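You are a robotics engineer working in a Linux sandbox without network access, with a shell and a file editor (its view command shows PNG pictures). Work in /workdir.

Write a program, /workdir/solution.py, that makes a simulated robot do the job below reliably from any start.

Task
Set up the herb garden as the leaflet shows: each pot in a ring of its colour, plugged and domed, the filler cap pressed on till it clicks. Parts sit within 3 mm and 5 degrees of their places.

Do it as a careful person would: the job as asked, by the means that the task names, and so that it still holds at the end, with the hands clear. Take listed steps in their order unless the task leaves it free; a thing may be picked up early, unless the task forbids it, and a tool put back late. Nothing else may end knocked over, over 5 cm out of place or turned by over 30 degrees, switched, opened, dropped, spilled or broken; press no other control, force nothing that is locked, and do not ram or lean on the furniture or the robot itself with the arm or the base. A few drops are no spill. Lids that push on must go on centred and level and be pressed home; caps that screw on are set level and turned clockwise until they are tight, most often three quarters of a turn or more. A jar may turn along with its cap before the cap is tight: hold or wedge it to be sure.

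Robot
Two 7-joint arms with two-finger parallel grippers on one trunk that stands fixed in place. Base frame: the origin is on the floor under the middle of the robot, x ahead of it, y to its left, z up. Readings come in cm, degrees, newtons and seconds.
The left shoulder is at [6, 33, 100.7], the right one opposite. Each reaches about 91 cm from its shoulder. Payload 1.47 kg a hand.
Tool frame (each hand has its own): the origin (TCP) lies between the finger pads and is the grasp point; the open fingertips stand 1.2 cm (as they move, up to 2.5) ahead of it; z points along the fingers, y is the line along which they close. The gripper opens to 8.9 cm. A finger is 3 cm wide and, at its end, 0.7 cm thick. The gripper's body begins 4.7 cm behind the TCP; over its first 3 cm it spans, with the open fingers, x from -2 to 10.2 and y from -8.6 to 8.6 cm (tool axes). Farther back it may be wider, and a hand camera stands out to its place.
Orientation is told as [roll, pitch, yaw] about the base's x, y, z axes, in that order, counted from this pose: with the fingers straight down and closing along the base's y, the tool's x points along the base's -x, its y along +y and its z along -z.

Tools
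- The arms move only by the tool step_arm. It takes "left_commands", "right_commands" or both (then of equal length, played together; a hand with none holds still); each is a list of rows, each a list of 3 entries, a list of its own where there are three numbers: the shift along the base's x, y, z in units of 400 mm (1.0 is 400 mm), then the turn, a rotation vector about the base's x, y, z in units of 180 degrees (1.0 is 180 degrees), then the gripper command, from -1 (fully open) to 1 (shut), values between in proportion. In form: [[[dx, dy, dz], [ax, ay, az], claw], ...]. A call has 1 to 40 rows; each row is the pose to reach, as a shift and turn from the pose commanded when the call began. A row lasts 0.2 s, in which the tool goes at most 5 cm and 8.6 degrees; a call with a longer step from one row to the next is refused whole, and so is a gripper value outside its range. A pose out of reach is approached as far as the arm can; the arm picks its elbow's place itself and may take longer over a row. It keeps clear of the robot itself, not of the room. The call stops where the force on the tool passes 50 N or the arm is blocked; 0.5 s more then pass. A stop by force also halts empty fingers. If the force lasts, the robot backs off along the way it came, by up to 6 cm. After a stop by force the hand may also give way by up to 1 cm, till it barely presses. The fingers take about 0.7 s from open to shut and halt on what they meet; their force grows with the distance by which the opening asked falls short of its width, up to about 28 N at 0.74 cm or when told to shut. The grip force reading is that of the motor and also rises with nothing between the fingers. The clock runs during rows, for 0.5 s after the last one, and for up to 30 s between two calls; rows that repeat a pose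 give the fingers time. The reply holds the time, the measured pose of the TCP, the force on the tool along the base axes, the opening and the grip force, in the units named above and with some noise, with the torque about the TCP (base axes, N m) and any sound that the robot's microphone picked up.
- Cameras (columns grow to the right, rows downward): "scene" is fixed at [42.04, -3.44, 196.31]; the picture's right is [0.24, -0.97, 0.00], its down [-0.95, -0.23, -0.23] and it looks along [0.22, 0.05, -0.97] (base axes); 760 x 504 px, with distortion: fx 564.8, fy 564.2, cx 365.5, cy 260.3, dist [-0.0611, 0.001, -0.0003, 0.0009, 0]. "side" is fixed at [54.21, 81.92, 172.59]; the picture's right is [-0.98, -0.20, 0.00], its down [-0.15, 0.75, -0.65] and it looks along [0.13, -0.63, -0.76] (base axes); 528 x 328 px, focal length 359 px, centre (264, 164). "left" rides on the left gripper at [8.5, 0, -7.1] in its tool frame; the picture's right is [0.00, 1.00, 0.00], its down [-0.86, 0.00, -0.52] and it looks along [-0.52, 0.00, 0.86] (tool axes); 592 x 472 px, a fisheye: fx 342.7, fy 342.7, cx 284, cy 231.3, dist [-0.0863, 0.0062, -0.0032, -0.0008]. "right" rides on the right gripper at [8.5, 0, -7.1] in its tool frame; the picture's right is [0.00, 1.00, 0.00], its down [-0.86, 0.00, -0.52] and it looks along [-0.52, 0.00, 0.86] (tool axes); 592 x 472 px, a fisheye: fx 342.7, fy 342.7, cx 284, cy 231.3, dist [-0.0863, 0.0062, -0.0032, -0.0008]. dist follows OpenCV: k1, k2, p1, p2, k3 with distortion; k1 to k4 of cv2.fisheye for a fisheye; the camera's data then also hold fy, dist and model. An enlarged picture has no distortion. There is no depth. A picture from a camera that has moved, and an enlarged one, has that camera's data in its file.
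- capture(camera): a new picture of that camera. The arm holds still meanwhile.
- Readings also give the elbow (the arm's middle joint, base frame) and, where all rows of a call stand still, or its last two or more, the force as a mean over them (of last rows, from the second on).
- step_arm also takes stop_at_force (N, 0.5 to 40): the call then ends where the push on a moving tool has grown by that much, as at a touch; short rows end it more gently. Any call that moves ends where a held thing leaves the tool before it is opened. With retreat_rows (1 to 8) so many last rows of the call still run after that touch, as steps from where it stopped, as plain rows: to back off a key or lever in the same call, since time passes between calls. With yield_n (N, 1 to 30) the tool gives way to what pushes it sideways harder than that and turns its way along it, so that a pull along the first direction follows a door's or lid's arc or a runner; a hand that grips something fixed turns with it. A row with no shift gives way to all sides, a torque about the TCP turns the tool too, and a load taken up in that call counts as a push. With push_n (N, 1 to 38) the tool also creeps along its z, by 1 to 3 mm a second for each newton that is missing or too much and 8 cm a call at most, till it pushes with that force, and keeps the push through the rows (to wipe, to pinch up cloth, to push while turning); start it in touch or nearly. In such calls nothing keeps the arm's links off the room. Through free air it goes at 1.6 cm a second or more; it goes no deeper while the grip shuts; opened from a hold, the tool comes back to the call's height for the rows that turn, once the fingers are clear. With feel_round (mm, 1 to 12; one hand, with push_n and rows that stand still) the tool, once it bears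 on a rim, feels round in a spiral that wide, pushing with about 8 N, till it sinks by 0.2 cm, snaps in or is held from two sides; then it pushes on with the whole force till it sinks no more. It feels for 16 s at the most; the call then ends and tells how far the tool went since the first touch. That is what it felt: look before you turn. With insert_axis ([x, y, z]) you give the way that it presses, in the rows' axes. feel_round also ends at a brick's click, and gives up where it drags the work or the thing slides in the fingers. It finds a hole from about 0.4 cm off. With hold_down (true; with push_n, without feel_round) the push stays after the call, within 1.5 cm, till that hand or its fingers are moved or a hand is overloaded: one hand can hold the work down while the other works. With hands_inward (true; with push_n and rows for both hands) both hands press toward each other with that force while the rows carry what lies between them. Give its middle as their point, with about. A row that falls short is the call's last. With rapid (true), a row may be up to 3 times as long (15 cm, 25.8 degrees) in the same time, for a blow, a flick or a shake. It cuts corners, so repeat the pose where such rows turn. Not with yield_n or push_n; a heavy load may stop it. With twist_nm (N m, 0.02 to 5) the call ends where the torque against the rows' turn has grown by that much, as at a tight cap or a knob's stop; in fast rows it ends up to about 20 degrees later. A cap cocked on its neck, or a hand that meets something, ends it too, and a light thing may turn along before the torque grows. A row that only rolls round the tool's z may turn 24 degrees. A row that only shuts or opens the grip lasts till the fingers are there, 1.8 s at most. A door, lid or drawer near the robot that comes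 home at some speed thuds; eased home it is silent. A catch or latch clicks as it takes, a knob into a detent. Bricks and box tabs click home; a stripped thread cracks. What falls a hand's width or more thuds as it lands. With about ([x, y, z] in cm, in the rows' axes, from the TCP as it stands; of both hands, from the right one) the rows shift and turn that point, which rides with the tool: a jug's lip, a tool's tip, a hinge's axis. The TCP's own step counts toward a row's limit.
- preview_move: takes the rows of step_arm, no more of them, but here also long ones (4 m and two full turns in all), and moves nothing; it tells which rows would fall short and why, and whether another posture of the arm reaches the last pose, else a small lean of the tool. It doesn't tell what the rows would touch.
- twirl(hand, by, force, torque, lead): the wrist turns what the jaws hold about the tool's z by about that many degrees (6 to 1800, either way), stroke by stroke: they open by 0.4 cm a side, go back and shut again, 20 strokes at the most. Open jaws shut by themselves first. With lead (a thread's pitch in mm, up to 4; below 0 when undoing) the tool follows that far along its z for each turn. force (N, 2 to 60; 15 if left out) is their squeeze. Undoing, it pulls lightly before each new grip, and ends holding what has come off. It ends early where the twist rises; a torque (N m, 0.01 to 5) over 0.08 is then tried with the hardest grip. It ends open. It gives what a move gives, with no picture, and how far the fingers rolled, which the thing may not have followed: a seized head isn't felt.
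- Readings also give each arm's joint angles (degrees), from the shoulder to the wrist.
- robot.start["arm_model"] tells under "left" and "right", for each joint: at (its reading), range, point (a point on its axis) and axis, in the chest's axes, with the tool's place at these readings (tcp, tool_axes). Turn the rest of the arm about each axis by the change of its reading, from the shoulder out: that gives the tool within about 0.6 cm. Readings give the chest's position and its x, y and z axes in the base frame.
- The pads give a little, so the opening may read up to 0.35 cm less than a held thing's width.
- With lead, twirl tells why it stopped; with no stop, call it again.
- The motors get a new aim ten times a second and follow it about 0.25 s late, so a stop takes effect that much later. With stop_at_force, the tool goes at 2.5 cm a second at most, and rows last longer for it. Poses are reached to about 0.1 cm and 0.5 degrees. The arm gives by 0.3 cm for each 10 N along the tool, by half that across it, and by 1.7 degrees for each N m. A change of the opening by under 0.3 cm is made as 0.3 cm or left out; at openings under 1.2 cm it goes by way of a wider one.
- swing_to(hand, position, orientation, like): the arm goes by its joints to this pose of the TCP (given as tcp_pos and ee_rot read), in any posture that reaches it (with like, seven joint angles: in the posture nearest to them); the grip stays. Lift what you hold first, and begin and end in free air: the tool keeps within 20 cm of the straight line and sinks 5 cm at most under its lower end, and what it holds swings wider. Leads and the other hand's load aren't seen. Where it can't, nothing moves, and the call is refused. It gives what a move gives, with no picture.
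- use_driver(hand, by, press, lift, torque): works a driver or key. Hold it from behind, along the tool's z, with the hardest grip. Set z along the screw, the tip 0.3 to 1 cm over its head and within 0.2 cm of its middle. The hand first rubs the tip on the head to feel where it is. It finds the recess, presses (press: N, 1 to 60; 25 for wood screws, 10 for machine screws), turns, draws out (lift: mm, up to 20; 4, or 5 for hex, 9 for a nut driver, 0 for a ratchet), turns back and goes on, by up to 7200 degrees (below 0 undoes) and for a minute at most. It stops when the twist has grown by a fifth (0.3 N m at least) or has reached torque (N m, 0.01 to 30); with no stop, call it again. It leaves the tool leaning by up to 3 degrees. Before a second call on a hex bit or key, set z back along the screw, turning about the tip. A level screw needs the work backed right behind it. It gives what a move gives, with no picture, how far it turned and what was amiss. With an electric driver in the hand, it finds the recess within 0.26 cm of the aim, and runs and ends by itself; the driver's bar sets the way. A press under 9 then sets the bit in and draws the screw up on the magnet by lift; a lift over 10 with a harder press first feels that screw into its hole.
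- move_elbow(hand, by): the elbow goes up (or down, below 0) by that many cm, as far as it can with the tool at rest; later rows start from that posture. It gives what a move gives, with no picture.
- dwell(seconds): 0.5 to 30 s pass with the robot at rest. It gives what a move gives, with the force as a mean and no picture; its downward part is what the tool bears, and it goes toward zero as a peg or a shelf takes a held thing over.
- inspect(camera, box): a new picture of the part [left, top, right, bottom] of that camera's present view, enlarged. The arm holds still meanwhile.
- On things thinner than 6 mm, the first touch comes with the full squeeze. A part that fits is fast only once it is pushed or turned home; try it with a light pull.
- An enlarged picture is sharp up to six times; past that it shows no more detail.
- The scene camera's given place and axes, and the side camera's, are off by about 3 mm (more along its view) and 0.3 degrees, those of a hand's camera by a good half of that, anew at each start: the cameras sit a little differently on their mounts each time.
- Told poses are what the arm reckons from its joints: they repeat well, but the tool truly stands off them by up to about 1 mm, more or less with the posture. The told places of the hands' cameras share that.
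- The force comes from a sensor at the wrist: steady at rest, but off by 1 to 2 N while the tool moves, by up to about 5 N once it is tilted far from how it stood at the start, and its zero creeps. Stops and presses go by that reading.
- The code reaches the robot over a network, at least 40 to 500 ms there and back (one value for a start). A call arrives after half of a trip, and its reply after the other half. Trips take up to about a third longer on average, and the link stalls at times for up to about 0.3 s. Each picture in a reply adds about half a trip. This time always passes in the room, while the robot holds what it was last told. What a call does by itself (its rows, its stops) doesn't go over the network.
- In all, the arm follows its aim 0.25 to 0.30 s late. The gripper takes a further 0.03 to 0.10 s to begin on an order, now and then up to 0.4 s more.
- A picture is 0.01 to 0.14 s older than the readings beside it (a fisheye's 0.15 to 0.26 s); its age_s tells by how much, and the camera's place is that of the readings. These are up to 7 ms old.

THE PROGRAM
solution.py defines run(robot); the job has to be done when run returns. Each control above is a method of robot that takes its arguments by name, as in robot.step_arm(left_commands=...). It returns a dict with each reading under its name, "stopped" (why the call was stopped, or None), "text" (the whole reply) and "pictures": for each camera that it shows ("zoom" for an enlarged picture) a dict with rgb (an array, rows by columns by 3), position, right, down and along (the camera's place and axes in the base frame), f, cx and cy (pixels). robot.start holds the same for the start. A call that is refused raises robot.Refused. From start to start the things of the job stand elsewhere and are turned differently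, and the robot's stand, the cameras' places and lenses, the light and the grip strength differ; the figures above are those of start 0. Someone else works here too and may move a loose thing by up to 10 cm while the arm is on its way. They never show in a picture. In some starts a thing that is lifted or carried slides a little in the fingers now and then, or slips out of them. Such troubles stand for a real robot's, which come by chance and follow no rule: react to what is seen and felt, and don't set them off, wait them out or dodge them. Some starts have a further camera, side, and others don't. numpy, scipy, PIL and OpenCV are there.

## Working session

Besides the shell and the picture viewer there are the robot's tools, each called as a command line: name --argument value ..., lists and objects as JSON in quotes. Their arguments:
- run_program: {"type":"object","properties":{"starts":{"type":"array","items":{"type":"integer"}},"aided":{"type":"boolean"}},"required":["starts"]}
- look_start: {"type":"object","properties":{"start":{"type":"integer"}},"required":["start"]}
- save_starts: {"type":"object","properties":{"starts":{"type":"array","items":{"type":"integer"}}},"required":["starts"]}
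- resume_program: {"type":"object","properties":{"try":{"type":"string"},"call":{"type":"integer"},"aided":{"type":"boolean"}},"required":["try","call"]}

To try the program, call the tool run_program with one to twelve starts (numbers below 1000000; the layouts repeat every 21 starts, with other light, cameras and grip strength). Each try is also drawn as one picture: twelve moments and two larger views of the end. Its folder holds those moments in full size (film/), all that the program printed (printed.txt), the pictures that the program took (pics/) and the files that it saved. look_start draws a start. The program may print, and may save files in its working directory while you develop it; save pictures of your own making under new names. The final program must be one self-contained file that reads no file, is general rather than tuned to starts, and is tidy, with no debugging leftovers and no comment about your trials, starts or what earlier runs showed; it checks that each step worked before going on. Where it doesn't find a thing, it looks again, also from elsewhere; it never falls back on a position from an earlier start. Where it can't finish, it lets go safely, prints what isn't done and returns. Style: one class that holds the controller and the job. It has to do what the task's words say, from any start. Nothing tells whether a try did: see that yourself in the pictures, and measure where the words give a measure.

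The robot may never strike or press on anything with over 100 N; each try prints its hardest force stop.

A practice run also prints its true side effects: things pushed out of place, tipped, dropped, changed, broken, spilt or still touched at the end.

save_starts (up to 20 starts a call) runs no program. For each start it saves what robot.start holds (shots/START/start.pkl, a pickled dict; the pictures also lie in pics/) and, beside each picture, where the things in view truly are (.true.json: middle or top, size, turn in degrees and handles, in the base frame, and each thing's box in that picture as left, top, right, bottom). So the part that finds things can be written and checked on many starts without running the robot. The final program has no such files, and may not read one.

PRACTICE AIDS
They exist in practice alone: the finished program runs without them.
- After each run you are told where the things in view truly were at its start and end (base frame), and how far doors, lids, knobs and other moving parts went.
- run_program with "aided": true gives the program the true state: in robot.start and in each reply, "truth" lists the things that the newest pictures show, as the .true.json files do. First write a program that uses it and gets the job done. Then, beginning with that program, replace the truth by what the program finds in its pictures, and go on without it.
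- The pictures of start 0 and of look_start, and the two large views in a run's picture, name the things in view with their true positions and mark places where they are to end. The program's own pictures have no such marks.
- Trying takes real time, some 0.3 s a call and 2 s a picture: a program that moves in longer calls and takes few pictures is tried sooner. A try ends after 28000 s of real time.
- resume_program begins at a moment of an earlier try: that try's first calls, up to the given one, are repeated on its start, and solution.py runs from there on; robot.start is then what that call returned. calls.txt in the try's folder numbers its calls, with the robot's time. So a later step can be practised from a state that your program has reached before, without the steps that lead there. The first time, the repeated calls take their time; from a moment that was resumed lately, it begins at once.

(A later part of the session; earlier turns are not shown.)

```bash
cd /workdir && wc -l dev/sol.py && sed -n 1,420p dev/sol.py
```

```text
1158 dev/sol.py
"""Sets up the herb garden: deck, pots, plugs, domes and filler cap, in the leaflet's order.

The fixed camera tells roughly where things are. A hand's camera then measures each thing just before it is
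taken, once more in the fingers, and after it is let go. Lengths are in cm, angles in degrees, forces in N.
"""
from itertools import product
from types import SimpleNamespace as Record

import cv2
import numpy as np
from scipy.spatial.transform import Rotation

UP = np.array([0.0, 0.0, 1.0])
LEVEL = np.eye(3)


# ---------------------------------------------------------------- geometry

def turn(vector):
    """Rotation matrix of a rotation vector."""
    return Rotation.from_rotvec(vector, degrees=True).as_matrix()


def turn_between(start, end):
    """Rotation vector that takes one set of axes to another."""
    return Rotation.from_matrix(end @ start.T).as_rotvec(degrees=True)


def heading(azimuth):
    return np.array([np.cos(np.radians(azimuth)), np.sin(np.radians(azimuth)), 0.0])


def angle_of(cosine):
    return np.degrees(np.arccos(np.clip(cosine, -1, 1)))


def lean_of(frame):
    return angle_of(frame.axes[2, 2])


def leaning(azimuth, lean):
    """Axes of a thing whose top leans toward the azimuth."""
    return turn(azimuth * UP) @ turn([0, lean, 0])


def apart(a, b):
    """Distance of two places as seen from above."""
    return float(np.hypot(a[0] - b[0], a[1] - b[1]))


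def pose(place, axes=LEVEL):
    """A frame: its origin and a matrix whose columns are its axes."""
    return Record(place=np.array(place, float), axes=axes)


def placed(frame, points):
    """Points given in a frame, as they lie outside it."""
    return frame.place + np.asarray(points, float) @ frame.axes.T


def nested(frame, inner):
    return pose(placed(frame, inner.place), frame.axes @ inner.axes)


def inverse(frame):
    return pose(-frame.place @ frame.axes, frame.axes.T)


def raised(frame, height):
    return pose(frame.place + height * UP, frame.axes)


def circle(radius, height, at=(0.0, 0.0), count=40):
    a = np.arange(count) * 2 * np.pi / count
    return np.c_[at[0] + radius * np.cos(a), at[1] + radius * np.sin(a), np.full(count, height)]


def lathe(*profile):
    """Points of a convex body of revolution, from (radius, height) pairs."""
    return np.vstack([circle(radius, height) for radius, height in profile])


def lattice(xs, ys, zs):
    return np.stack(np.meshgrid(xs, ys, zs, indexing="ij"), -1).reshape(-1, 3).astype(float)


def block(xs, ys, zs, step):
    """Points that fill a box, at most a step apart."""
    return lattice(*(np.linspace(a, b, int(abs(b - a) / step) + 2) for a, b in (xs, ys, zs)))


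# ---------------------------------------------------------------- the kit

COLOURS = {  # hue from, hue to, saturation from, saturation to
    "green": (85, 165, 0.38, 1.0), "yellow": (34, 62, 0.58, 1.0), "purple": (250, 340, 0.2, 1.0),
    "blue": (185, 240, 0.25, 1.0), "brown": (5, 38, 0.22, 0.68), "sage": (60, 130, 0.15, 0.5),
    "pale": (0, 360, 0.0, 0.45),
}
POT_COLOURS = ("green", "yellow", "purple")

TABLE_HEIGHT = 76.0
TRAY_FLOOR = 0.4
DECK_ON_RAILS = 2.2
DECK_ON_TANK = 5.0

# The deck's frame lies at the foot of its knob, x toward the back row and y away from the filler.
# The tank's frame is that of a deck that sits in it. The frame of a round part lies in the middle of its foot.
RINGS = lattice([3.9, -3.9], [11.25, 3.75, -3.75], [0])[[0, 3, 1, 4, 2, 5]]
NECK = np.array([-4.0, -9.0, 0.0])
DECK_CORNER = np.array([-7.75, -11.25, -0.6])

# A shape has convex bodies, whose outline shows; marks, which are loops of points with the kind of line that they
# show as and the side (1 above, -1 below, 0 both) that they show from; points inside its paint; and the size of
# the finest detail (grain) that a search has to heed.
SHAPES = {
    "tank": Record(bodies=[np.vstack([circle(0.5, at[2], at, 16) for at in lattice([-7.72, 7.72], [-11.22, 14.72], [0.25, -5])])],
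                   outline="green", count=120, marks=[], paint=lattice([-5, 0, 5], np.linspace(-8, 12, 5), [-0.5]),
                   colours=("sage",), grain=0.25, middle=(0, 1.75, 0), radius=15.0),
    "deck": Record(bodies=[], outline="edge", count=0,
                   marks=[(circle(3.0, 0, at), "tinted", 1) for at in RINGS],
                   paint=np.vstack([circle(2.6, 0, at, 6) for at in RINGS]),
                   colours=POT_COLOURS, grain=0.25, middle=(0, 1.75, 0), radius=15.0),
    "pot": Record(bodies=[lathe((1.7, 0), (2.0, 2.8)), lathe((2.585, 2.8), (2.585, 3.1)), lathe((2.12, 3.1), (2.12, 4.3))],
                  outline="edge", count=48,
                  marks=[(circle(2.12, 4.3), "edge", 1), (circle(1.83, 4.3), "edge", 1), (circle(1.7, 0), "edge", -1)],
                  paint=np.vstack([circle(1.98, 4.2, count=8), circle(2.3, 3.0, count=8)]),
                  colours=POT_COLOURS, grain=0.12, middle=(0, 0, 2.5), radius=2.6),
    "plug": Record(bodies=[lathe((1.305, 0), (1.63, 2.6), (1.63, 5.1))], outline="edge", count=56,
                   marks=[(circle(1.63, 5.1, count=24), "edge", 1), (circle(0.29, 5.1, count=16), "dark", 1),
                          (circle(1.305, 0, count=24), "edge", -1)],
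                   paint=np.vstack([circle(1.2, 4.7, count=8), circle(0.9, 0.8, count=6)]),
                   colours=("brown",), grain=0.12, middle=(0, 0, 2.6), radius=1.65),
    "dome": Record(bodies=[lathe((2.57, 0), (2.53, 3.0), (2.35, 3.6), (1.8, 4.15), (0.9, 4.5))], outline="edge", count=40,
                   marks=[(circle(2.567, 0.25, count=48), "bright", 0), (circle(0.29, 4.51, count=24), "dark", 1),
                          (circle(0.29, 4.4, count=24), "dark", -1)],
                   paint=np.vstack([circle(1.8, 0.5, count=8), circle(1.8, 3.0, count=8)]),
                   colours=("pale",), grain=0.08, middle=(0, 0, 2.2), radius=2.6),
    "cap": Record(bodies=[lathe((1.53, 0), (1.53, 1.8))], outline="edge", count=56,
                  marks=[(circle(1.53, 1.8, count=24), "edge", 1), (circle(1.2, 0, count=24), "edge", -1)],
                  paint=np.vstack([circle(1.3, 1.6, count=8), circle(1.3, 0.3, count=8)]),
                  colours=("blue",), grain=0.12, middle=(0, 0, 0.9), radius=1.55),
}

SHAPES["garden"] = Record(**dict(vars(SHAPES["tank"]), marks=SHAPES["deck"].marks, paint=SHAPES["deck"].paint, colours=POT_COLOURS))

# What is sure to show of a seated part.
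TOPS = {kind: Record(bodies=[], middle=SHAPES[kind].middle, marks=[mark for mark in SHAPES[kind].marks if mark[2] == 1])
        for kind in ("pot", "plug", "dome", "cap")}

# How an upright part is taken: its width there, the height that the pads go down to and by how much a tray's rim
# may stop them short of it, how far their corner may stand back from its axis, and the room left on the way down.
# A fallen part is taken at one of its waists (a width and a height each).
GRIPS = {
    "deck": Record(width=2.1, limit=0.7, slack=0.5, setbacks=(0.7,), room=1.5, waists=[(2.1, 1.6)]),
    "pot": Record(width=4.25, limit=3.35, slack=0.4, setbacks=(0.0,), room=1.5, waists=[(5.17, 2.95)]),
    "plug": Record(width=3.26, limit=4.1, slack=0.4, setbacks=(0.0,), room=1.5, waists=[(3.26, 3.0), (3.26, 3.8)]),
    "dome": Record(width=5.06, limit=1.45, slack=0.5, setbacks=(0.2, 0.8), room=1.5, waists=[(5.08, 1.6), (5.08, 2.5)]),
    "cap": Record(width=3.06, limit=0.45, slack=0.85, setbacks=(0.0, 0.5), room=0.7, waists=[(3.06, 0.5), (3.06, 1.3)]),
}

# The height of a seated part's foot over the deck, how far over that lies the rim that it has to pass, the play
# that it has in that rim, and at how many places of the pattern below it is tried before looking again.
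SEATS = {"pot": Record(foot=-2.8, rim=2.8, play=0.4, touches=1), "plug": Record(foot=-2.45, rim=3.95, play=0.4, touches=1),
         "dome": Record(foot=0.3, rim=1.2, play=0.25, touches=1), "cap": Record(foot=0.15, rim=0.65, play=0.1, touches=19)}
PATTERN = np.vstack([np.zeros(3), -circle(1, 0, count=6), -circle(1.9, 0, count=12)])


def middle_of(thing):
    return placed(thing, SHAPES[thing.kind].middle)


def sort_of(thing):
    return thing.kind, thing.colour


def distinct(*lists):
    """The parts of some lists, without those that stand where an earlier one does."""
    kept = []
    for part in sum(lists, []):
        if all(apart(middle_of(part), middle_of(other)) > 2.5 for other in kept):
            kept.append(part)
    return kept


def surface_of(kind):
    """Points that span a thing, in its own frame."""
    return np.vstack(SHAPES[kind].bodies or [lattice([-7.75, 7.75], [-11.25, 14.75], [-0.6, 0])])


def resting(kind, floor, axes):
    """Height and axes of a part that rests on a floor."""
    return floor - (surface_of(kind) @ axes[2]).min(), axes


def upset_axes():
    """The ways in which a round part that has fallen may lie."""
    return [leaning(0, 180)] + [leaning(azimuth, lean) for lean, step in ((22, 60), (76, 15), (90, 15))
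                                for azimuth in range(0, 360, step)]


# ---------------------------------------------------------------- seeing

def project(pic, points):
    """Pixels of points given in the base frame."""
    d = np.asarray(points, float) - pic["position"]
    x, y, z = d @ pic["right"], d @ pic["down"], d @ pic["along"]
    k = pic.get("dist")
    if k is not None and pic["model"] == "fisheye":
        r = np.hypot(x, y) + 1e-9
        t = np.minimum(np.arctan2(r, z), 1.45)
        s = t * (1 + k[0] * t**2 + k[1] * t**4 + k[2] * t**6 + k[3] * t**8) / r
        u, v = x * s, y * s
    else:
        u, v = x / np.maximum(z, 0.1), y / np.maximum(z, 0.1)
        if k is not None:
            q = np.minimum(u * u + v * v, 2.0)
            s = 1 + k[0] * q + k[1] * q**2 + k[4] * q**3
            u, v = (u * s + 2 * k[2] * u * v + k[3] * (q + 2 * u * u),
                    v * s + 2 * k[3] * u * v + k[2] * (q + 2 * v * v))
    return np.stack([pic["f"] * u + pic["cx"], pic.get("fy", pic["f"]) * v + pic["cy"]], -1)


def scale_at(pic, place):
    """Pixels to a centimetre at a place."""
    return np.linalg.norm(project(pic, place + 0.1 * pic["down"]) - project(pic, place)) * 10


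def sample(image, pixels):
    pixels = pixels.astype(np.float32)
    return cv2.remap(image, pixels[..., 0], pixels[..., 1], cv2.INTER_LINEAR)


def prepared(pic):
    """The picture with a smoothed copy and a mask of where nothing is known to block the view."""
    clear = np.zeros(pic["rgb"].shape[:2], np.float32)
    clear[4:-4, 4:-4] = 1
    return dict(pic, soft=cv2.GaussianBlur(pic["rgb"].astype(np.float32), (0, 0), 0.8), clear=clear, maps={})


def masked(pic, bodies):
    """The picture with what lies behind some convex bodies left out."""
    clear = pic["clear"].copy()
    for body in bodies:
        cv2.fillConvexPoly(clear, cv2.convexHull(np.clip(project(pic, body), -9000, 9000).astype(np.int32)), 0)
    return dict(pic, clear=clear)


def colour_mask(pic, colours):
    hue, saturation, _ = cv2.split(cv2.cvtColor(pic["soft"], cv2.COLOR_RGB2HSV))
    return np.any([(hue >= a) & (hue <= b) & (saturation >= c) & (saturation <= d)
                   for a, b, c, d in (COLOURS[name] for name in colours)], 0).astype(np.float32)


def colour_share(pics, points, colour):
    """The share of the visible ones of some points that show in a colour."""
    clear = np.array([sample(pic["clear"], project(pic, points)[None]) for pic in pics])
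    painted = np.array([sample(colour_mask(pic, [colour]), project(pic, points)[None]) for pic in pics])
    return float((painted * clear).sum() / max(clear.sum(), 1))


def change_at(before, after, points):
    """By what share the look of some points differs between two pictures of a fixed camera."""
    old, new = (sample(pic["soft"], project(pic, points)[None]) for pic in (before, after))
    return float(np.abs(new - old).mean() / (old.mean() + 25))


def contour(pic, shape, frame):
    """Points of a shape (in its own frame) that show as lines, their normals in the picture, and their kinds."""
    points, normals, kinds, hulls = [np.zeros((0, 3))], [np.zeros((0, 2))], [], []
    for body in shape.bodies:
        pixels = project(pic, placed(frame, body))
        order = cv2.convexHull(pixels.astype(np.float32), returnPoints=False)[:, 0]
        hulls.append((body[order], pixels[order], np.roll(pixels[order], -1, 0) - pixels[order]))
    for i, (ring, _, sides) in enumerate(hulls):
        length = np.linalg.norm(sides, axis=1) + 1e-9
        ends = np.cumsum(length)
        at = (np.arange(shape.count) + 0.5) * ends[-1] / shape.count
        j = np.searchsorted(ends, at)
        share = ((at - ends[j]) / length[j] + 1)[:, None]
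        own = ring[j] * (1 - share) + np.roll(ring, -1, 0)[j] * share
        pixels = project(pic, placed(frame, own))
        free = np.ones(shape.count, bool)
        for _, cover, edges in hulls[:i] + hulls[i + 1:]:
            free &= ((pixels[:, None] - cover) * edges[:, ::-1] * [1, -1]).sum(2).max(1) > 0
        points.append(own[free])
        normals.append((sides[j, ::-1] * [1, -1] / length[j, None])[free])
        kinds += [shape.outline] * free.sum()
    for loop, kind, side in shape.marks:
        view = placed(inverse(frame), pic["position"]) - loop.mean(0)
        if side == 0 or side * view[2] > 0.3 * np.linalg.norm(view):
            pixels = project(pic, placed(frame, loop))
            along = np.roll(pixels, -1, 0) - np.roll(pixels, 1, 0)
            normal = along[:, ::-1] * [1, -1] / (np.linalg.norm(along, axis=1)[:, None] + 1e-9)
            points.append(loop)
            normals.append(normal * np.sign((normal * (pixels - pixels.mean(0))).sum()))
            kinds += [kind] * len(loop)
    return np.vstack(points), np.vstack(normals), np.array(kinds)


def line_maps(pic, shrink):
    """How clearly the shrunk picture shows an edge (maps 0 to 7) or a bright line (8 to 15) in eight directions."""
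    if shrink not in pic["maps"]:
        image = cv2.resize(pic["rgb"].astype(np.float32), None, fx=shrink, fy=shrink, interpolation=cv2.INTER_AREA)
        image = cv2.GaussianBlur(image, (0, 0), 0.7)
        grey = image.mean(2)
        level = cv2.blur(grey, (9, 9)) + 25
        tint = image - 0.65 * grey[..., None]
        dx, dy = (cv2.Sobel(tint, -1, i, 1 - i) / 8 for i in (1, 0))
        ways = [(np.cos(a), np.sin(a)) for a in np.arange(8) * np.pi / 8]
        edges = np.array([np.linalg.norm(dx * c + dy * s, axis=2) for c, s in ways]) / level
        pixels = np.dstack(np.meshgrid(np.arange(grey.shape[1]), np.arange(grey.shape[0])))
        ridges = np.array([grey - np.maximum(sample(grey, pixels + way), sample(grey, pixels - way))
                           for way in 2 * np.array(ways)]) / level
        maps = []
        for lines in (edges, ridges):
            floor = np.percentile(np.abs(lines), 40) + 0.001
            clean = np.maximum(lines - np.maximum(np.roll(lines, 4, 0), 0), 0)**2
            maps += [cv2.dilate(m, np.ones((2, 2), np.uint8)) for m in clean / (clean + (2.5 * floor)**2)]
        pic["maps"][shrink] = np.array(maps, np.float32)
    return pic["maps"][shrink]


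def search(pic, shape, colours, centre, half, stances):
    """Try a shape with its middle anywhere within half of a centre, in some stances (a height and axes each).

    Gives the promising frames with their scores, the best first."""
    shrink = min(1.0, round(1 / (shape.grain * scale_at(pic, centre)), 2))
    maps = line_maps(pic, shrink)
    size = maps.shape[:0:-1]
    clear, paint = (cv2.resize(m, size, interpolation=cv2.INTER_AREA) for m in (pic["clear"], colour_mask(pic, colours)))
    maps = np.concatenate([maps * clear + 0.3 * (1 - clear), [paint * clear + 0.4 * (1 - clear)]])

    def read(points, layers, shifts):
        at, ahead, aside = (((project(pic, points + way) + 0.5) * shrink).astype(np.float32) for way in np.eye(3, k=-1))
        u, v = (np.clip((at[:, i] + shifts @ np.array([ahead - at, aside - at])[..., i]).astype(np.int32), 0, size[i] - 1)
                for i in (0, 1))
        return maps[layers, v, u].mean(1)

    cells = int(np.ceil(2 * half / min(25.0, np.linalg.norm(centre - pic["position"]) / 2.5)))
    middles = (np.arange(cells) + 0.5) * 2 * half / cells - half
    steps = np.arange(-half / cells, half / cells, 1.3 * shape.grain)
    grid = lattice(steps, steps, [0])[:, :2].astype(np.float32)
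    tries = []
    for middle in centre + lattice(middles, middles, [0]):
        for height, axes in stances:
            frame = pose([*(middle - axes @ shape.middle)[:2], height], axes)
            own, normals, kinds = contour(pic, shape, frame)
            shifts = grid[read(placed(frame, shape.paint[::5]), 16, grid) > 0.3]
            if len(own) < 10 or not len(shifts):
                continue
            lines = placed(frame, own)
            layers = np.round(np.arctan2(normals[:, 1], normals[:, 0]) * 8 / np.pi).astype(int) % 8 + 8 * (kinds == "bright")
            painted = read(placed(frame, shape.paint), 16, shifts)
            keep = np.argsort(-read(lines[::5], layers[::5], shifts) * painted)[:len(grid) // 25 + 30]
            shifts = shifts[keep]
            score = read(lines, layers, shifts) * painted[keep]
            while score.max() > 0.3:
                best = score.argmax()
                tries.append(Record(place=frame.place + [*shifts[best], 0], axes=axes, score=float(score[best])))
                score[np.linalg.norm(shifts - shifts[best], axis=1) < 2] = 0
    return sorted(tries, key=lambda frame: -frame.score)


def find_lines(pic, pixels, normals, kinds, scale, reach):
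    """How far (cm) along each normal the picture shows the wanted kind of line, and how clearly."""
    step = max(0.6, scale * 0.012)
    span = max(1, round(max(1.0, scale * 0.03) / step))
    half = int(reach * scale / step) + 2 * span + 2
    offsets = np.arange(-half, half + 1) * step
    sideways = max(1.0, 0.05 * scale) * normals[:, None, ::-1] * [1, -1]
    path = pixels[:, None] + offsets[:, None] * normals[:, None]
    colour = sum(sample(pic["soft"], path + i * sideways) for i in (-1, 0, 1)) / 3
    grey = colour.mean(2)

    def rise(values):
        return np.roll(values, -span, 1) - np.roll(values, span, 1)

    responses = {
        "edge": np.linalg.norm(rise(colour - 0.65 * grey[..., None]), axis=2),
        "dark": 0.6 * rise(grey),
        "tinted": rise(colour.min(2)),
        "green": -rise(colour[..., 1] - colour[..., 0]),
        "bright": grey - np.maximum(np.roll(grey, 2 * span, 1), np.roll(grey, -2 * span, 1)),
    }
    strength = sum(response * (kinds == kind)[:, None] for kind, response in responses.items())
    strength /= grey.mean(1, keepdims=True) + 25
    near = np.abs(offsets) <= reach * scale + step
    near[:2 * span + 1] = near[-2 * span - 1:] = False
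    peak = (strength >= np.roll(strength, 1, 1)) & (strength > np.roll(strength, -1, 1)) & near
    best = (np.maximum(strength, 0) * peak * np.exp(-0.6 * (offsets / (reach * scale + step))**2)).argmax(1)
    row = np.arange(len(best))
    a, b, c = (strength[row, np.clip(best + i, 0, len(offsets) - 1)] for i in (-1, 0, 1))
    fine = np.clip(0.5 * (a - c) / np.minimum(a - 2 * b + c, -1e-9), -0.5, 0.5)
    return (offsets[best] + fine * step) / scale, np.maximum(b, 0) * peak[row, best]


def leeway(shift, rise, lean=0.0, spin=0.0, axes=LEVEL):
    """The ways in which a pose may well be off, as rows of a shift and a turn, told along the given axes."""
    sizes = np.r_[np.broadcast_to(shift, 2), rise, np.broadcast_to(lean, 2), spin]
    return (np.kron(np.eye(2), axes.T) * sizes[:, None])[sizes > 0]


def fit(pics, shape, start, freedom, reach=0.35):
    """Fit a shape to the lines of some pictures, looking for them within an ever shorter reach.

    Gives its frame, with the share (match) and the number (support) of its visible lines that were found."""
    def frame_of(values):
        change = values @ freedom
        pivot = placed(start, shape.middle)
        return pose(pivot + change[:3] + turn(change[3:]) @ (start.place - pivot), turn(change[3:]) @ start.axes)

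    state = np.zeros(len(freedom))
    for reach in np.geomspace(reach, 0.1, 3 + int(4 * reach)):
        now, *nearby = (frame_of(values) for values in state + 0.01 * np.eye(len(state) + 1, len(state), k=-1))
        found = []
        for pic in pics:
            own, normals, kinds = contour(pic, shape, now)
            pixels = project(pic, placed(now, own))
            seen = sample(pic["clear"], pixels[None])[0] > 0.99 if len(own) else np.zeros(0, bool)
            if seen.sum() >= max(10, 0.15 * len(own)):
```

```bash
cd /workdir && sed -n 420,800p dev/sol.py
```

```text
            if seen.sum() >= max(10, 0.15 * len(own)):
                own, normals, kinds, pixels = own[seen], normals[seen], kinds[seen], pixels[seen]
                scale = scale_at(pic, placed(now, own.mean(0)))
                slopes = [((project(pic, placed(frame, own)) - pixels) * normals).sum(1) * 100 / scale for frame in nearby]
                found.append(np.column_stack([*find_lines(pic, pixels, normals, kinds, scale, reach),
                                              np.maximum(np.where(kinds == "green", 0.06, 0.025), 0.4 / scale), *slopes]))
        if not found:
            return Record(place=start.place, axes=start.axes, match=0.0, support=0.0)
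        found = np.vstack(found)
        offset, trust, noise, slopes = found[:, 0], np.clip((found[:, 1] - 0.015) / 0.05, 0, 1), found[:, 2], found[:, 3:]
        change = np.zeros(len(state))
        for width in np.geomspace(reach, max(noise.min(), reach / 4), 5):
            weighted = slopes.T * trust / (1 + ((offset - slopes @ change) / width)**2)**2 / (4 * noise)**2
            change = np.linalg.solve(weighted @ slopes + np.eye(len(state)), weighted @ offset - state)
        state = state + change
    hits = trust * (np.abs(offset - slopes @ change) < 2.2 * noise)
    return Record(**vars(frame_of(state)), match=float(hits.mean()), support=float(hits.sum()))


# ---------------------------------------------------------------- the robot

SHOULDERS = {"left": np.array([6.0, 33.0, 100.7]), "right": np.array([6.0, -33.0, 100.7])}
FINGERS_DOWN = np.diag([-1.0, 1.0, -1.0])
WIDEST = 8.9
CAMERA = np.array([8.5, 0.0, -7.1])
SIGHT = np.array([-0.52, 0.0, 0.854])
SPINS = [pose([0, 0, 0], turn(spin * UP)) for spin in range(0, 360, 10)]


def tool_of(readings, hand):
    return pose(readings[hand + "_tcp_pos"],
                Rotation.from_euler("xyz", readings[hand + "_ee_rot"], degrees=True).as_matrix() @ FINGERS_DOWN)


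def tool_axes(azimuth, tilt):
    """Tool axes with the fingers tilted from straight down toward the azimuth, and the camera on that side."""
    return leaning(azimuth, -tilt) @ np.diag([1.0, -1.0, -1.0])


def bearing(hand, place):
    """Azimuth of a place as seen from the shoulder."""
    x, y, _ = place - SHOULDERS[hand]
    return np.degrees(np.arctan2(y, x))


def station(hand, azimuth):
    """A tool pose close to the robot, high up and short of the table."""
    return pose(SHOULDERS[hand] + 41 * heading(azimuth) + 7 * UP, tool_axes(azimuth, 30))


def in_reach(hand, tool):
    x, y, z = placed(inverse(tool), SHOULDERS[hand])
    return np.hypot(z + 24.7, np.hypot(x, y) - 7.6) < 64.0


def strain(hand, tool):
    """How awkward a tool pose is for the arm; infinite if it can't work there."""
    if tool.axes[2, 2] > -0.3 or not (in_reach(hand, tool) and in_reach(hand, raised(tool, 9))):
        return np.inf
    swivel = angle_of(tool.axes[:, 1] @ heading(bearing(hand, tool.place) - 90))
    return 0.01 * swivel if swivel < 150 else np.inf


def fingertip(width):
    """How far the fingers reach past the tool's origin at an opening."""
    return np.interp(width, [0.0, 3.2, 4.3, 5.2, 7.0, 8.9], [2.5, 2.35, 2.3, 2.15, 1.8, 1.2])


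def finger_blocks(width):
    """Boxes of points round the fingers and their links, in the tool's frame."""
    tip, side = fingertip(width), width / 2
    finger = [block((-1.5, 1.5), (side, side + 0.73), (tip - 3.9, tip - 0.1), 0.8),
              block((-0.8, 0.8), (side + 0.73, side + 1.3), (tip - 3.9, tip - 0.8), 0.8),
              block((-1.0, 1.0), (side + 0.5, side + 1.9), (tip - 5.1, tip - 3.9), 1.5),
              block((-1.2, 1.2), (side + 1.9, side + 3.4), (tip - 6.5, tip - 5.3), 1.6),
              block((-1.2, 1.2), (side + 3.4, min(side + 4.8, 8.6)), (tip - 8.0, tip - 6.5), 1.6)]
    return finger + [points * [1, -1, 1] for points in finger]


def hand_points(width):
    """Points of the fingers, the gripper's body, the wrist and the camera, in the tool's frame."""
    return np.vstack(finger_blocks(width) + [block((-2.0, 2.7), (-5.2, 5.2), (-7.0, -4.7), 2.4),
                                             block((-5.9, -3.3), (-3.0, 3.0), (-12.2, -8.2), 3.0),
                                             block((6.0, 11.0), (-2.5, 2.5), (-10.0, -6.0), 3.0)])


def open_fingers(width):
    """The exact shape of the wide open fingertips, in the tool's frame."""
    arc = np.linspace(0, np.pi / 2, 4)
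    half = np.array([(side * (breadth - 0.3 + 0.3 * np.sin(a)), width / 2 + depth, z)
                     for depth, tip, breadth in ((0, 1.12, 1.446), (0.233, 1.229, 1.565), (0.726, 1.229, 1.565))
                     for side in (-1, 1) for a in arc for z in (tip - 0.3 + 0.3 * np.cos(a), tip - 3.9)])
    return Record(bodies=[half, half * [1, -1, 1]], outline="dark", count=120, marks=[], middle=(0, 0, 0))


def corner_grip(width, limit, tilt, setback):
    """Tool frame in a part's frame, with the fingers tilted from its axis and their lower corner at a height."""
    axes = tool_axes(0, tilt)
    return pose(np.array([-setback, 0, limit + 0.3]) - axes @ [-1.25, 0, fingertip(width) - 0.3], axes)


def grips_for(part):
    """Yields the ways to hold a part as it stands or lies: a cost, a width and the tool's frame in the part's."""
    data = GRIPS[part.kind]
    if lean_of(part) < 6:
        for tilt, setback in product(range(20, 61, 5), data.setbacks):
            lead = 0.7 * (heading(tilt)[0] - heading(tilt)[1])
            yield 0.02 * abs(tilt - 30) + 0.3 * setback, data.width, corner_grip(data.width, data.limit, tilt, setback + lead)
    else:
        for tilt, (width, height), side in product(range(-150, 151, 10), data.waists, (-1.05, 0, 1.05)):
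            axes = tool_axes(0, tilt)
            if not 70 < abs(tilt) < 110:
                yield 0.4 * abs(side), width, pose(height * UP - axes @ [side, 0, fingertip(width) - 0.45], axes)


def clearance(points, posts):
    """Least distance of some points from some upright posts (rows of x, y, radius, top and the top's rounding)."""
    rounding = posts[:, 4]
    out = np.linalg.norm(points[:, None, :2] - posts[:, :2], axis=2) - posts[:, 2] + rounding
    over = points[:, 2:] - posts[:, 3] + rounding
    return (np.hypot(np.maximum(out, 0), np.maximum(over, 0)) + np.minimum(np.maximum(out, over), 0) - rounding).min()


def post_of(thing):
    """The upright post that holds a round part."""
    points, middle = placed(thing, surface_of(thing.kind)), middle_of(thing)
    rounding = {"pot": 0.6, "dome": 1.4}.get(thing.kind, 0.0)
    return [*middle[:2], np.linalg.norm(points[:, :2] - middle[:2], axis=1).max(), points[:, 2].max(), rounding]


def row(start, end, share, width):
    """A row of step_arm that goes a share of the way between two tool poses."""
    return [(share * (end.place - start.place) / 40).tolist(), (share * turn_between(start.axes, end.axes) / 180).tolist(),
            float(np.clip(1 - 2 * width / WIDEST, -1, 1))]


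class Gardener:
    """Works with one hand at a time, while the other waits aside. A step that fails raises RuntimeError."""

    def __init__(self, robot):
        self.robot = robot
        self.readings = robot.start
        self.hand = None
        self.aim = None
        self.width = WIDEST
        self.load = None
        self.camera_errors = {}
        self.table = TABLE_HEIGHT
        self.garden = None
        self.rails = None
        self.seats = []
        self.parts = []
        self.spots = []
        self.doubts = []
        self.misses = []
        self.first_sight = None
        self.unsure = False
        self.clicked = False

    # ------------------------------------------------------------ moving

    def tool(self):
        return tool_of(self.readings, self.hand)

    def opening(self):
        return self.readings[self.hand + "_width"]

    def send(self, rows, **options):
        self.readings = self.robot.step_arm(**{self.hand + "_commands": rows}, **options)
        self.clicked |= any(sound in (self.readings.get("heard") or "") for sound in ("click", "snap"))

    def move(self, target=None, width=None, step=4.5, guard=None):
        """Go straight to a tool pose. Tells whether a push of guard newtons stopped the tool on its way."""
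        target = target or self.aim
        self.width = self.width if width is None else width
        count = int(max(np.linalg.norm(target.place - self.aim.place) / step,
                        np.linalg.norm(turn_between(self.aim.axes, target.axes)) / 8)) + 1
        self.send([row(self.aim, target, min(i / count, 1), self.width) for i in range(1, count + 2)],
                  **({"stop_at_force": guard} if guard else {}))
        stopped = self.readings["stopped"]
        short = np.linalg.norm(self.tool().place - target.place) > 1.5
        self.aim = self.tool() if stopped or short else target
        if self.load and (self.opening() < self.load.width - 0.3 or "left the tool" in (stopped or "")):
            kind, self.load = self.load.part.kind, None
            raise RuntimeError(f"the {kind} slipped out of the fingers")
        if (stopped and not guard) or (short and not stopped):
            raise RuntimeError(f"the {self.hand} hand didn't get where it was sent")
        return bool(stopped)

    def route(self, start, end, load=None):
        """Tool poses that lead up, across and down from one to another, clear of what stands between them."""
        stops = [start, end]
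        way = end.place[:2] - start.place[:2]
        if np.linalg.norm(turn_between(start.axes, end.axes)) > 80:
            halfway = (start.place + end.place) / 2
            stops.insert(1, pose(halfway, tool_axes(bearing(self.hand, halfway), 30)))
        points, top = hand_points(WIDEST if load is None else load.width), self.table + 12.5
        if load:
            points = np.vstack([points, placed(load.hold, surface_of(load.part.kind))])
            posts = self.posts(without=load.part)
            along = np.clip((posts[:, :2] - start.place[:2]) @ way / (way @ way + 1e-9), 0, 1)
            gap = np.linalg.norm(posts[:, :2] - start.place[:2] - along[:, None] * way, axis=1) - posts[:, 2]
            top = posts[gap < (SHAPES[load.part.kind].radius + 4 if len(stops) == 2 else 15), 3].max() + 1.6
        hang = max(-(points @ (turn(share * turn_between(a.axes, b.axes)) @ a.axes)[2]).min()
                   for a, b in zip(stops, stops[1:]) for share in np.linspace(0, 1, 5))
        return [raised(stop, max(0, top + hang - stop.place[2])) for stop in stops] + [end]

    def travel(self, target, width=None):
        for i, stop in enumerate(self.route(self.aim, target, self.load)):
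            if np.linalg.norm(stop.place - self.aim.place) > 0.2 or not np.allclose(stop.axes, self.aim.axes) or i == 1:
                self.move(stop, width if i else None)

    def swing(self, azimuth):
        """Go to a station by the joints, into the plain posture with the elbow up."""
        target = station(self.hand, azimuth)
        orientation = Rotation.from_matrix(target.axes @ FINGERS_DOWN).as_euler("xyz", degrees=True)
        self.readings = self.robot.swing_to(hand=self.hand, position=target.place.tolist(), orientation=orientation.tolist(),
                                            like=[float(azimuth if self.hand == "right" else -azimuth), 20, 0, 110, 0, 30, 0])
        self.aim = self.tool() if self.readings["stopped"] else target

    def park(self):
        """Take the working hand out of the way and out of the fixed camera's view."""
        if self.hand:
            if apart(self.aim.place, SHOULDERS[self.hand]) > 42 and self.aim.place[2] < 100:
                self.travel(station(self.hand, bearing(self.hand, self.aim.place)), WIDEST)
            self.swing(46 if self.hand == "left" else -46)
            if self.hand not in self.camera_errors:
                self.calibrate()
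            self.hand = None

    def use(self, hand, toward):
        """Make a hand the working one, and straighten its arm if it has wound itself up."""
        joints = self.readings[hand + "_joint angles"]
        if hand != self.hand or abs(joints[2]) > 65 or abs(joints[4]) > 85:
            self.park()
            self.hand, self.width = hand, WIDEST
            self.swing(bearing(hand, toward))

    # ------------------------------------------------------------ looking

    def enlarge(self, camera, centre, half):
        """An enlarged picture of what lies within half of a centre."""
        first = self.robot.start["pictures"][camera]
        if camera in SHOULDERS:
            centre = placed(nested(tool_of(self.robot.start, camera), inverse(self.tool())), centre)
        corners = centre + lattice([-half, half], [-half, half], [0])[:, :2] @ [first["right"], first["down"]]
        pixels = np.clip(project(first, corners), 0, first["rgb"].shape[1::-1]).astype(int)
        box = pixels.min(0).tolist() + pixels.max(0).tolist()
        return prepared(self.robot.inspect(camera=camera, box=box)["pictures"]["zoom"])

    def calibrate(self):
        """Learn how the hand's camera sits on its mount from where it sees the fingers."""
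        self.move(width=WIDEST)
        self.readings = self.robot.dwell(seconds=0.6)
        tool = self.tool()
        pic = self.enlarge(self.hand, tool.place, 6.0)
        pic["clear"][int(project(pic, placed(tool, [0, 4.4, -0.9]))[1]):] = 0
        seen = fit([pic], open_fingers(self.opening()), tool, leeway(0.5, 0.5), 0.7)
        if seen.match > 0.4:
            self.camera_errors[self.hand] = (tool.place - seen.place) @ tool.axes

    def look(self, centre, half):
        """A picture from the working hand once it has come to rest, with the hand itself left out."""
        self.readings = self.robot.dwell(seconds=0.6)
        pic, tool = self.enlarge(self.hand, centre, half), self.tool()
        pic["position"] = pic["position"] + tool.axes @ self.camera_errors.get(self.hand, np.zeros(3))
        body = lattice([2.8, -20], [-9, 9], [-4.6])
        return masked(pic, [placed(tool, points * [1.1, 1, 1] + [0, 0, 0.15]) for points in finger_blocks(self.opening() - 0.1) + [body]])

    def look_from(self, centre, half, distance, back=0.0, least_tilt=30):
        """Go to where the hand's camera is a distance from a centre, as nearly over it as can be, and look."""
        azimuth = bearing(self.hand, centre)
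        for tilt in range(least_tilt, 76, 5):
            axes = tool_axes(azimuth, tilt)
            tool = pose(centre - axes @ (distance * SIGHT + CAMERA), axes)
            tool = raised(tool, max(0, self.table + 15 - tool.place[2]))
            if in_reach(self.hand, tool):
                self.travel(pose(tool.place - back * heading(azimuth), axes), WIDEST)
                return self.look(centre, half)
        raise RuntimeError("the place to look at is out of reach")

    def nearest_hand(self, place):
        return min(SHOULDERS, key=lambda hand: apart(place, SHOULDERS[hand]) - 10 * (hand == self.hand))

    def look_twice(self, thing):
        """Pictures of a thing from two sides."""
        radius = SHAPES[thing.kind].radius
        return [self.look_from(middle_of(thing), 0.8 * radius + 5.5, 21 + radius, back) for back in (8, 0)]

    def whole_scene(self):
        self.park()
        return prepared(self.robot.capture(camera="scene")["pictures"]["scene"])

    def overviews(self, big, by_hand):
        """Yields pictures that cover the table between them, each with the centre and half the width of its patch."""
        tiles = lattice([60, 84], np.arange(-54, 67, 24), [self.table + 2])
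        if by_hand:
            for centre in tiles[np.argsort(tiles[:, 1], kind="stable")]:
                self.use("left" if centre[1] > 0 else "right", centre)
                yield self.look_from(centre, 30 if big else 17, 50, least_tilt=60), centre, 12
        elif big:
            yield self.whole_scene(), tiles.mean(0), 60
        else:
            self.park()
            for centre in tiles:
                yield self.enlarge("scene", centre, 17), centre, 12

    def identify(self, pics, thing, stances, freedom):
        """The frame near a thing's supposed place that some pictures bear out best."""
        shape = SHAPES[thing.kind]
        tries = search(pics[-1], shape, [thing.colour] if thing.colour else shape.colours, middle_of(thing), 3.5, stances)
        frames = [fit(pics, shape, frame, freedom, 0.6) for frame in tries[:min(2 * len(stances), 14)]]
        return max(frames, key=lambda frame: frame.support * frame.match, default=Record(match=0.0, support=0.0))

    def find_large(self, kind, heights, known=None):
        """Measure the tank, the deck or both in one: where it is thought to be, else where some camera finds it."""
        shape = SHAPES[kind]
        stances = [(self.table + height, turn(yaw * UP)) for height in heights for yaw in range(-30, 31, 3)]
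        for source in ("memory", "scene", "hand")[known is None:]:
            tries = [known] if source == "memory" else sorted(
                (frame for pic, centre, half in self.overviews(True, source == "hand")
                 for frame in search(pic, shape, shape.colours, centre, half, stances)), key=lambda frame: -frame.score)
            for guess in tries[:1] + [frame for frame in tries if apart(frame.place, tries[0].place) > 6][:1]:
                thing = Record(kind=kind, colour=None, place=guess.place, axes=guess.axes)
                self.use(self.nearest_hand(thing.place + [0, 15, 0]), thing.place)
                pics = self.look_twice(thing)
                seen = self.identify([self.uncovered(pic) for pic in pics], thing, stances,
                                     leeway(1, 1, 4 if kind == "deck" else 0, 3))
                if seen.match > 0.5:
                    thing.place, thing.axes = seen.place, seen.axes
                    return thing, pics
        raise RuntimeError(f"the {kind} can't be found")

    def survey(self, by_hand=False):
        """List the loose parts that are still needed. Where upright ones don't suffice, look for fallen ones."""
        views = list(self.overviews(False, by_hand))
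        self.parts = [part for part in self.parts if self.seat_under(part)]
        for kind, colour in dict.fromkeys(sort_of(seat) for seat in self.seats if not seat.filled):
            need = (sum(sort_of(seat) == (kind, colour) and not seat.filled for seat in self.seats)
                    - sum(sort_of(part) == (kind, colour) for part in self.parts))
            floors = self.table + TRAY_FLOOR, self.garden.place[2]
            found = self.spot_parts(views, kind, colour, [(floors[0], LEVEL)])
            if sum(part.quality > 0.35 for part in found) < need:
                stances = [resting(kind, floor, axes) for floor in floors for axes in [LEVEL] + upset_axes()]
                found = distinct([part for part in found if part.quality > 0.35],
                                 self.spot_parts(views, kind, colour, stances, self.whole_scene()))
            self.parts += found[:max(need, 0)]

    def spot_parts(self, views, kind, colour, stances, scene=None):
        """What looks like loose parts of one sort in some overviews, the likeliest first.

        With a new picture of the scene, places that look just as they did at the start count for less."""
        shape, found = SHAPES[kind], []
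        known = [middle_of(thing) for thing in self.seated() + self.parts if thing.kind == kind]
        for pic, centre, half in views:
            frames = [frame for frame in search(pic, shape, [colour], centre, half + 1, stances) if frame.score > 0.4]
            for frame in frames if scene else []:
                frame.score *= np.clip(change_at(self.first_sight, scene, placed(frame, shape.paint)) / 0.08, 0.4, 1)
            tried = []
            for frame in sorted(frames, key=lambda frame: -frame.score):
                middle = placed(frame, shape.middle)
                if len(tried) < 14 and all(apart(middle, other) > 2.5 for other in tried + known):
                    tried.append(middle)
                    seen = fit([pic], shape, frame, leeway(0.4, 0.05, 8 * (lean_of(frame) > 1)))
                    doubts = sum(other == kind and apart(middle, place) < 2.5 for other, place in self.doubts)
                    found.append(Record(kind=kind, colour=colour, place=seen.place, axes=seen.axes, doubts=doubts,
                                        quality=frame.score * seen.match * 0.6**doubts))
        return distinct(sorted((part for part in found if part.quality > 0.12), key=lambda part: -part.quality))

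    def forget(self, part):
        self.parts = [other for other in self.parts if other is not part]

    def measure(self, part, pics):
        """Find out just how a loose part stands or lies."""
        shape, thought = SHAPES[part.kind], middle_of(part)
        on_deck = (np.abs(placed(inverse(self.garden), thought) - [0, 1.75, 0])[:2] < [9, 14]).all()
        floor = self.garden.place[2] if on_deck else self.table + TRAY_FLOOR
        seen = self.identify(pics, part, [resting(part.kind, floor, LEVEL)], leeway(0.5, 0.7, 6))
        if seen.match < 0.65 or lean_of(seen) > 6:
            floors = [floor, floor + 1.5, floor - 1.5] if on_deck else [floor]
            upset = self.identify(pics, part, [resting(part.kind, z, axes) for z in floors for axes in [LEVEL] + upset_axes()],
```

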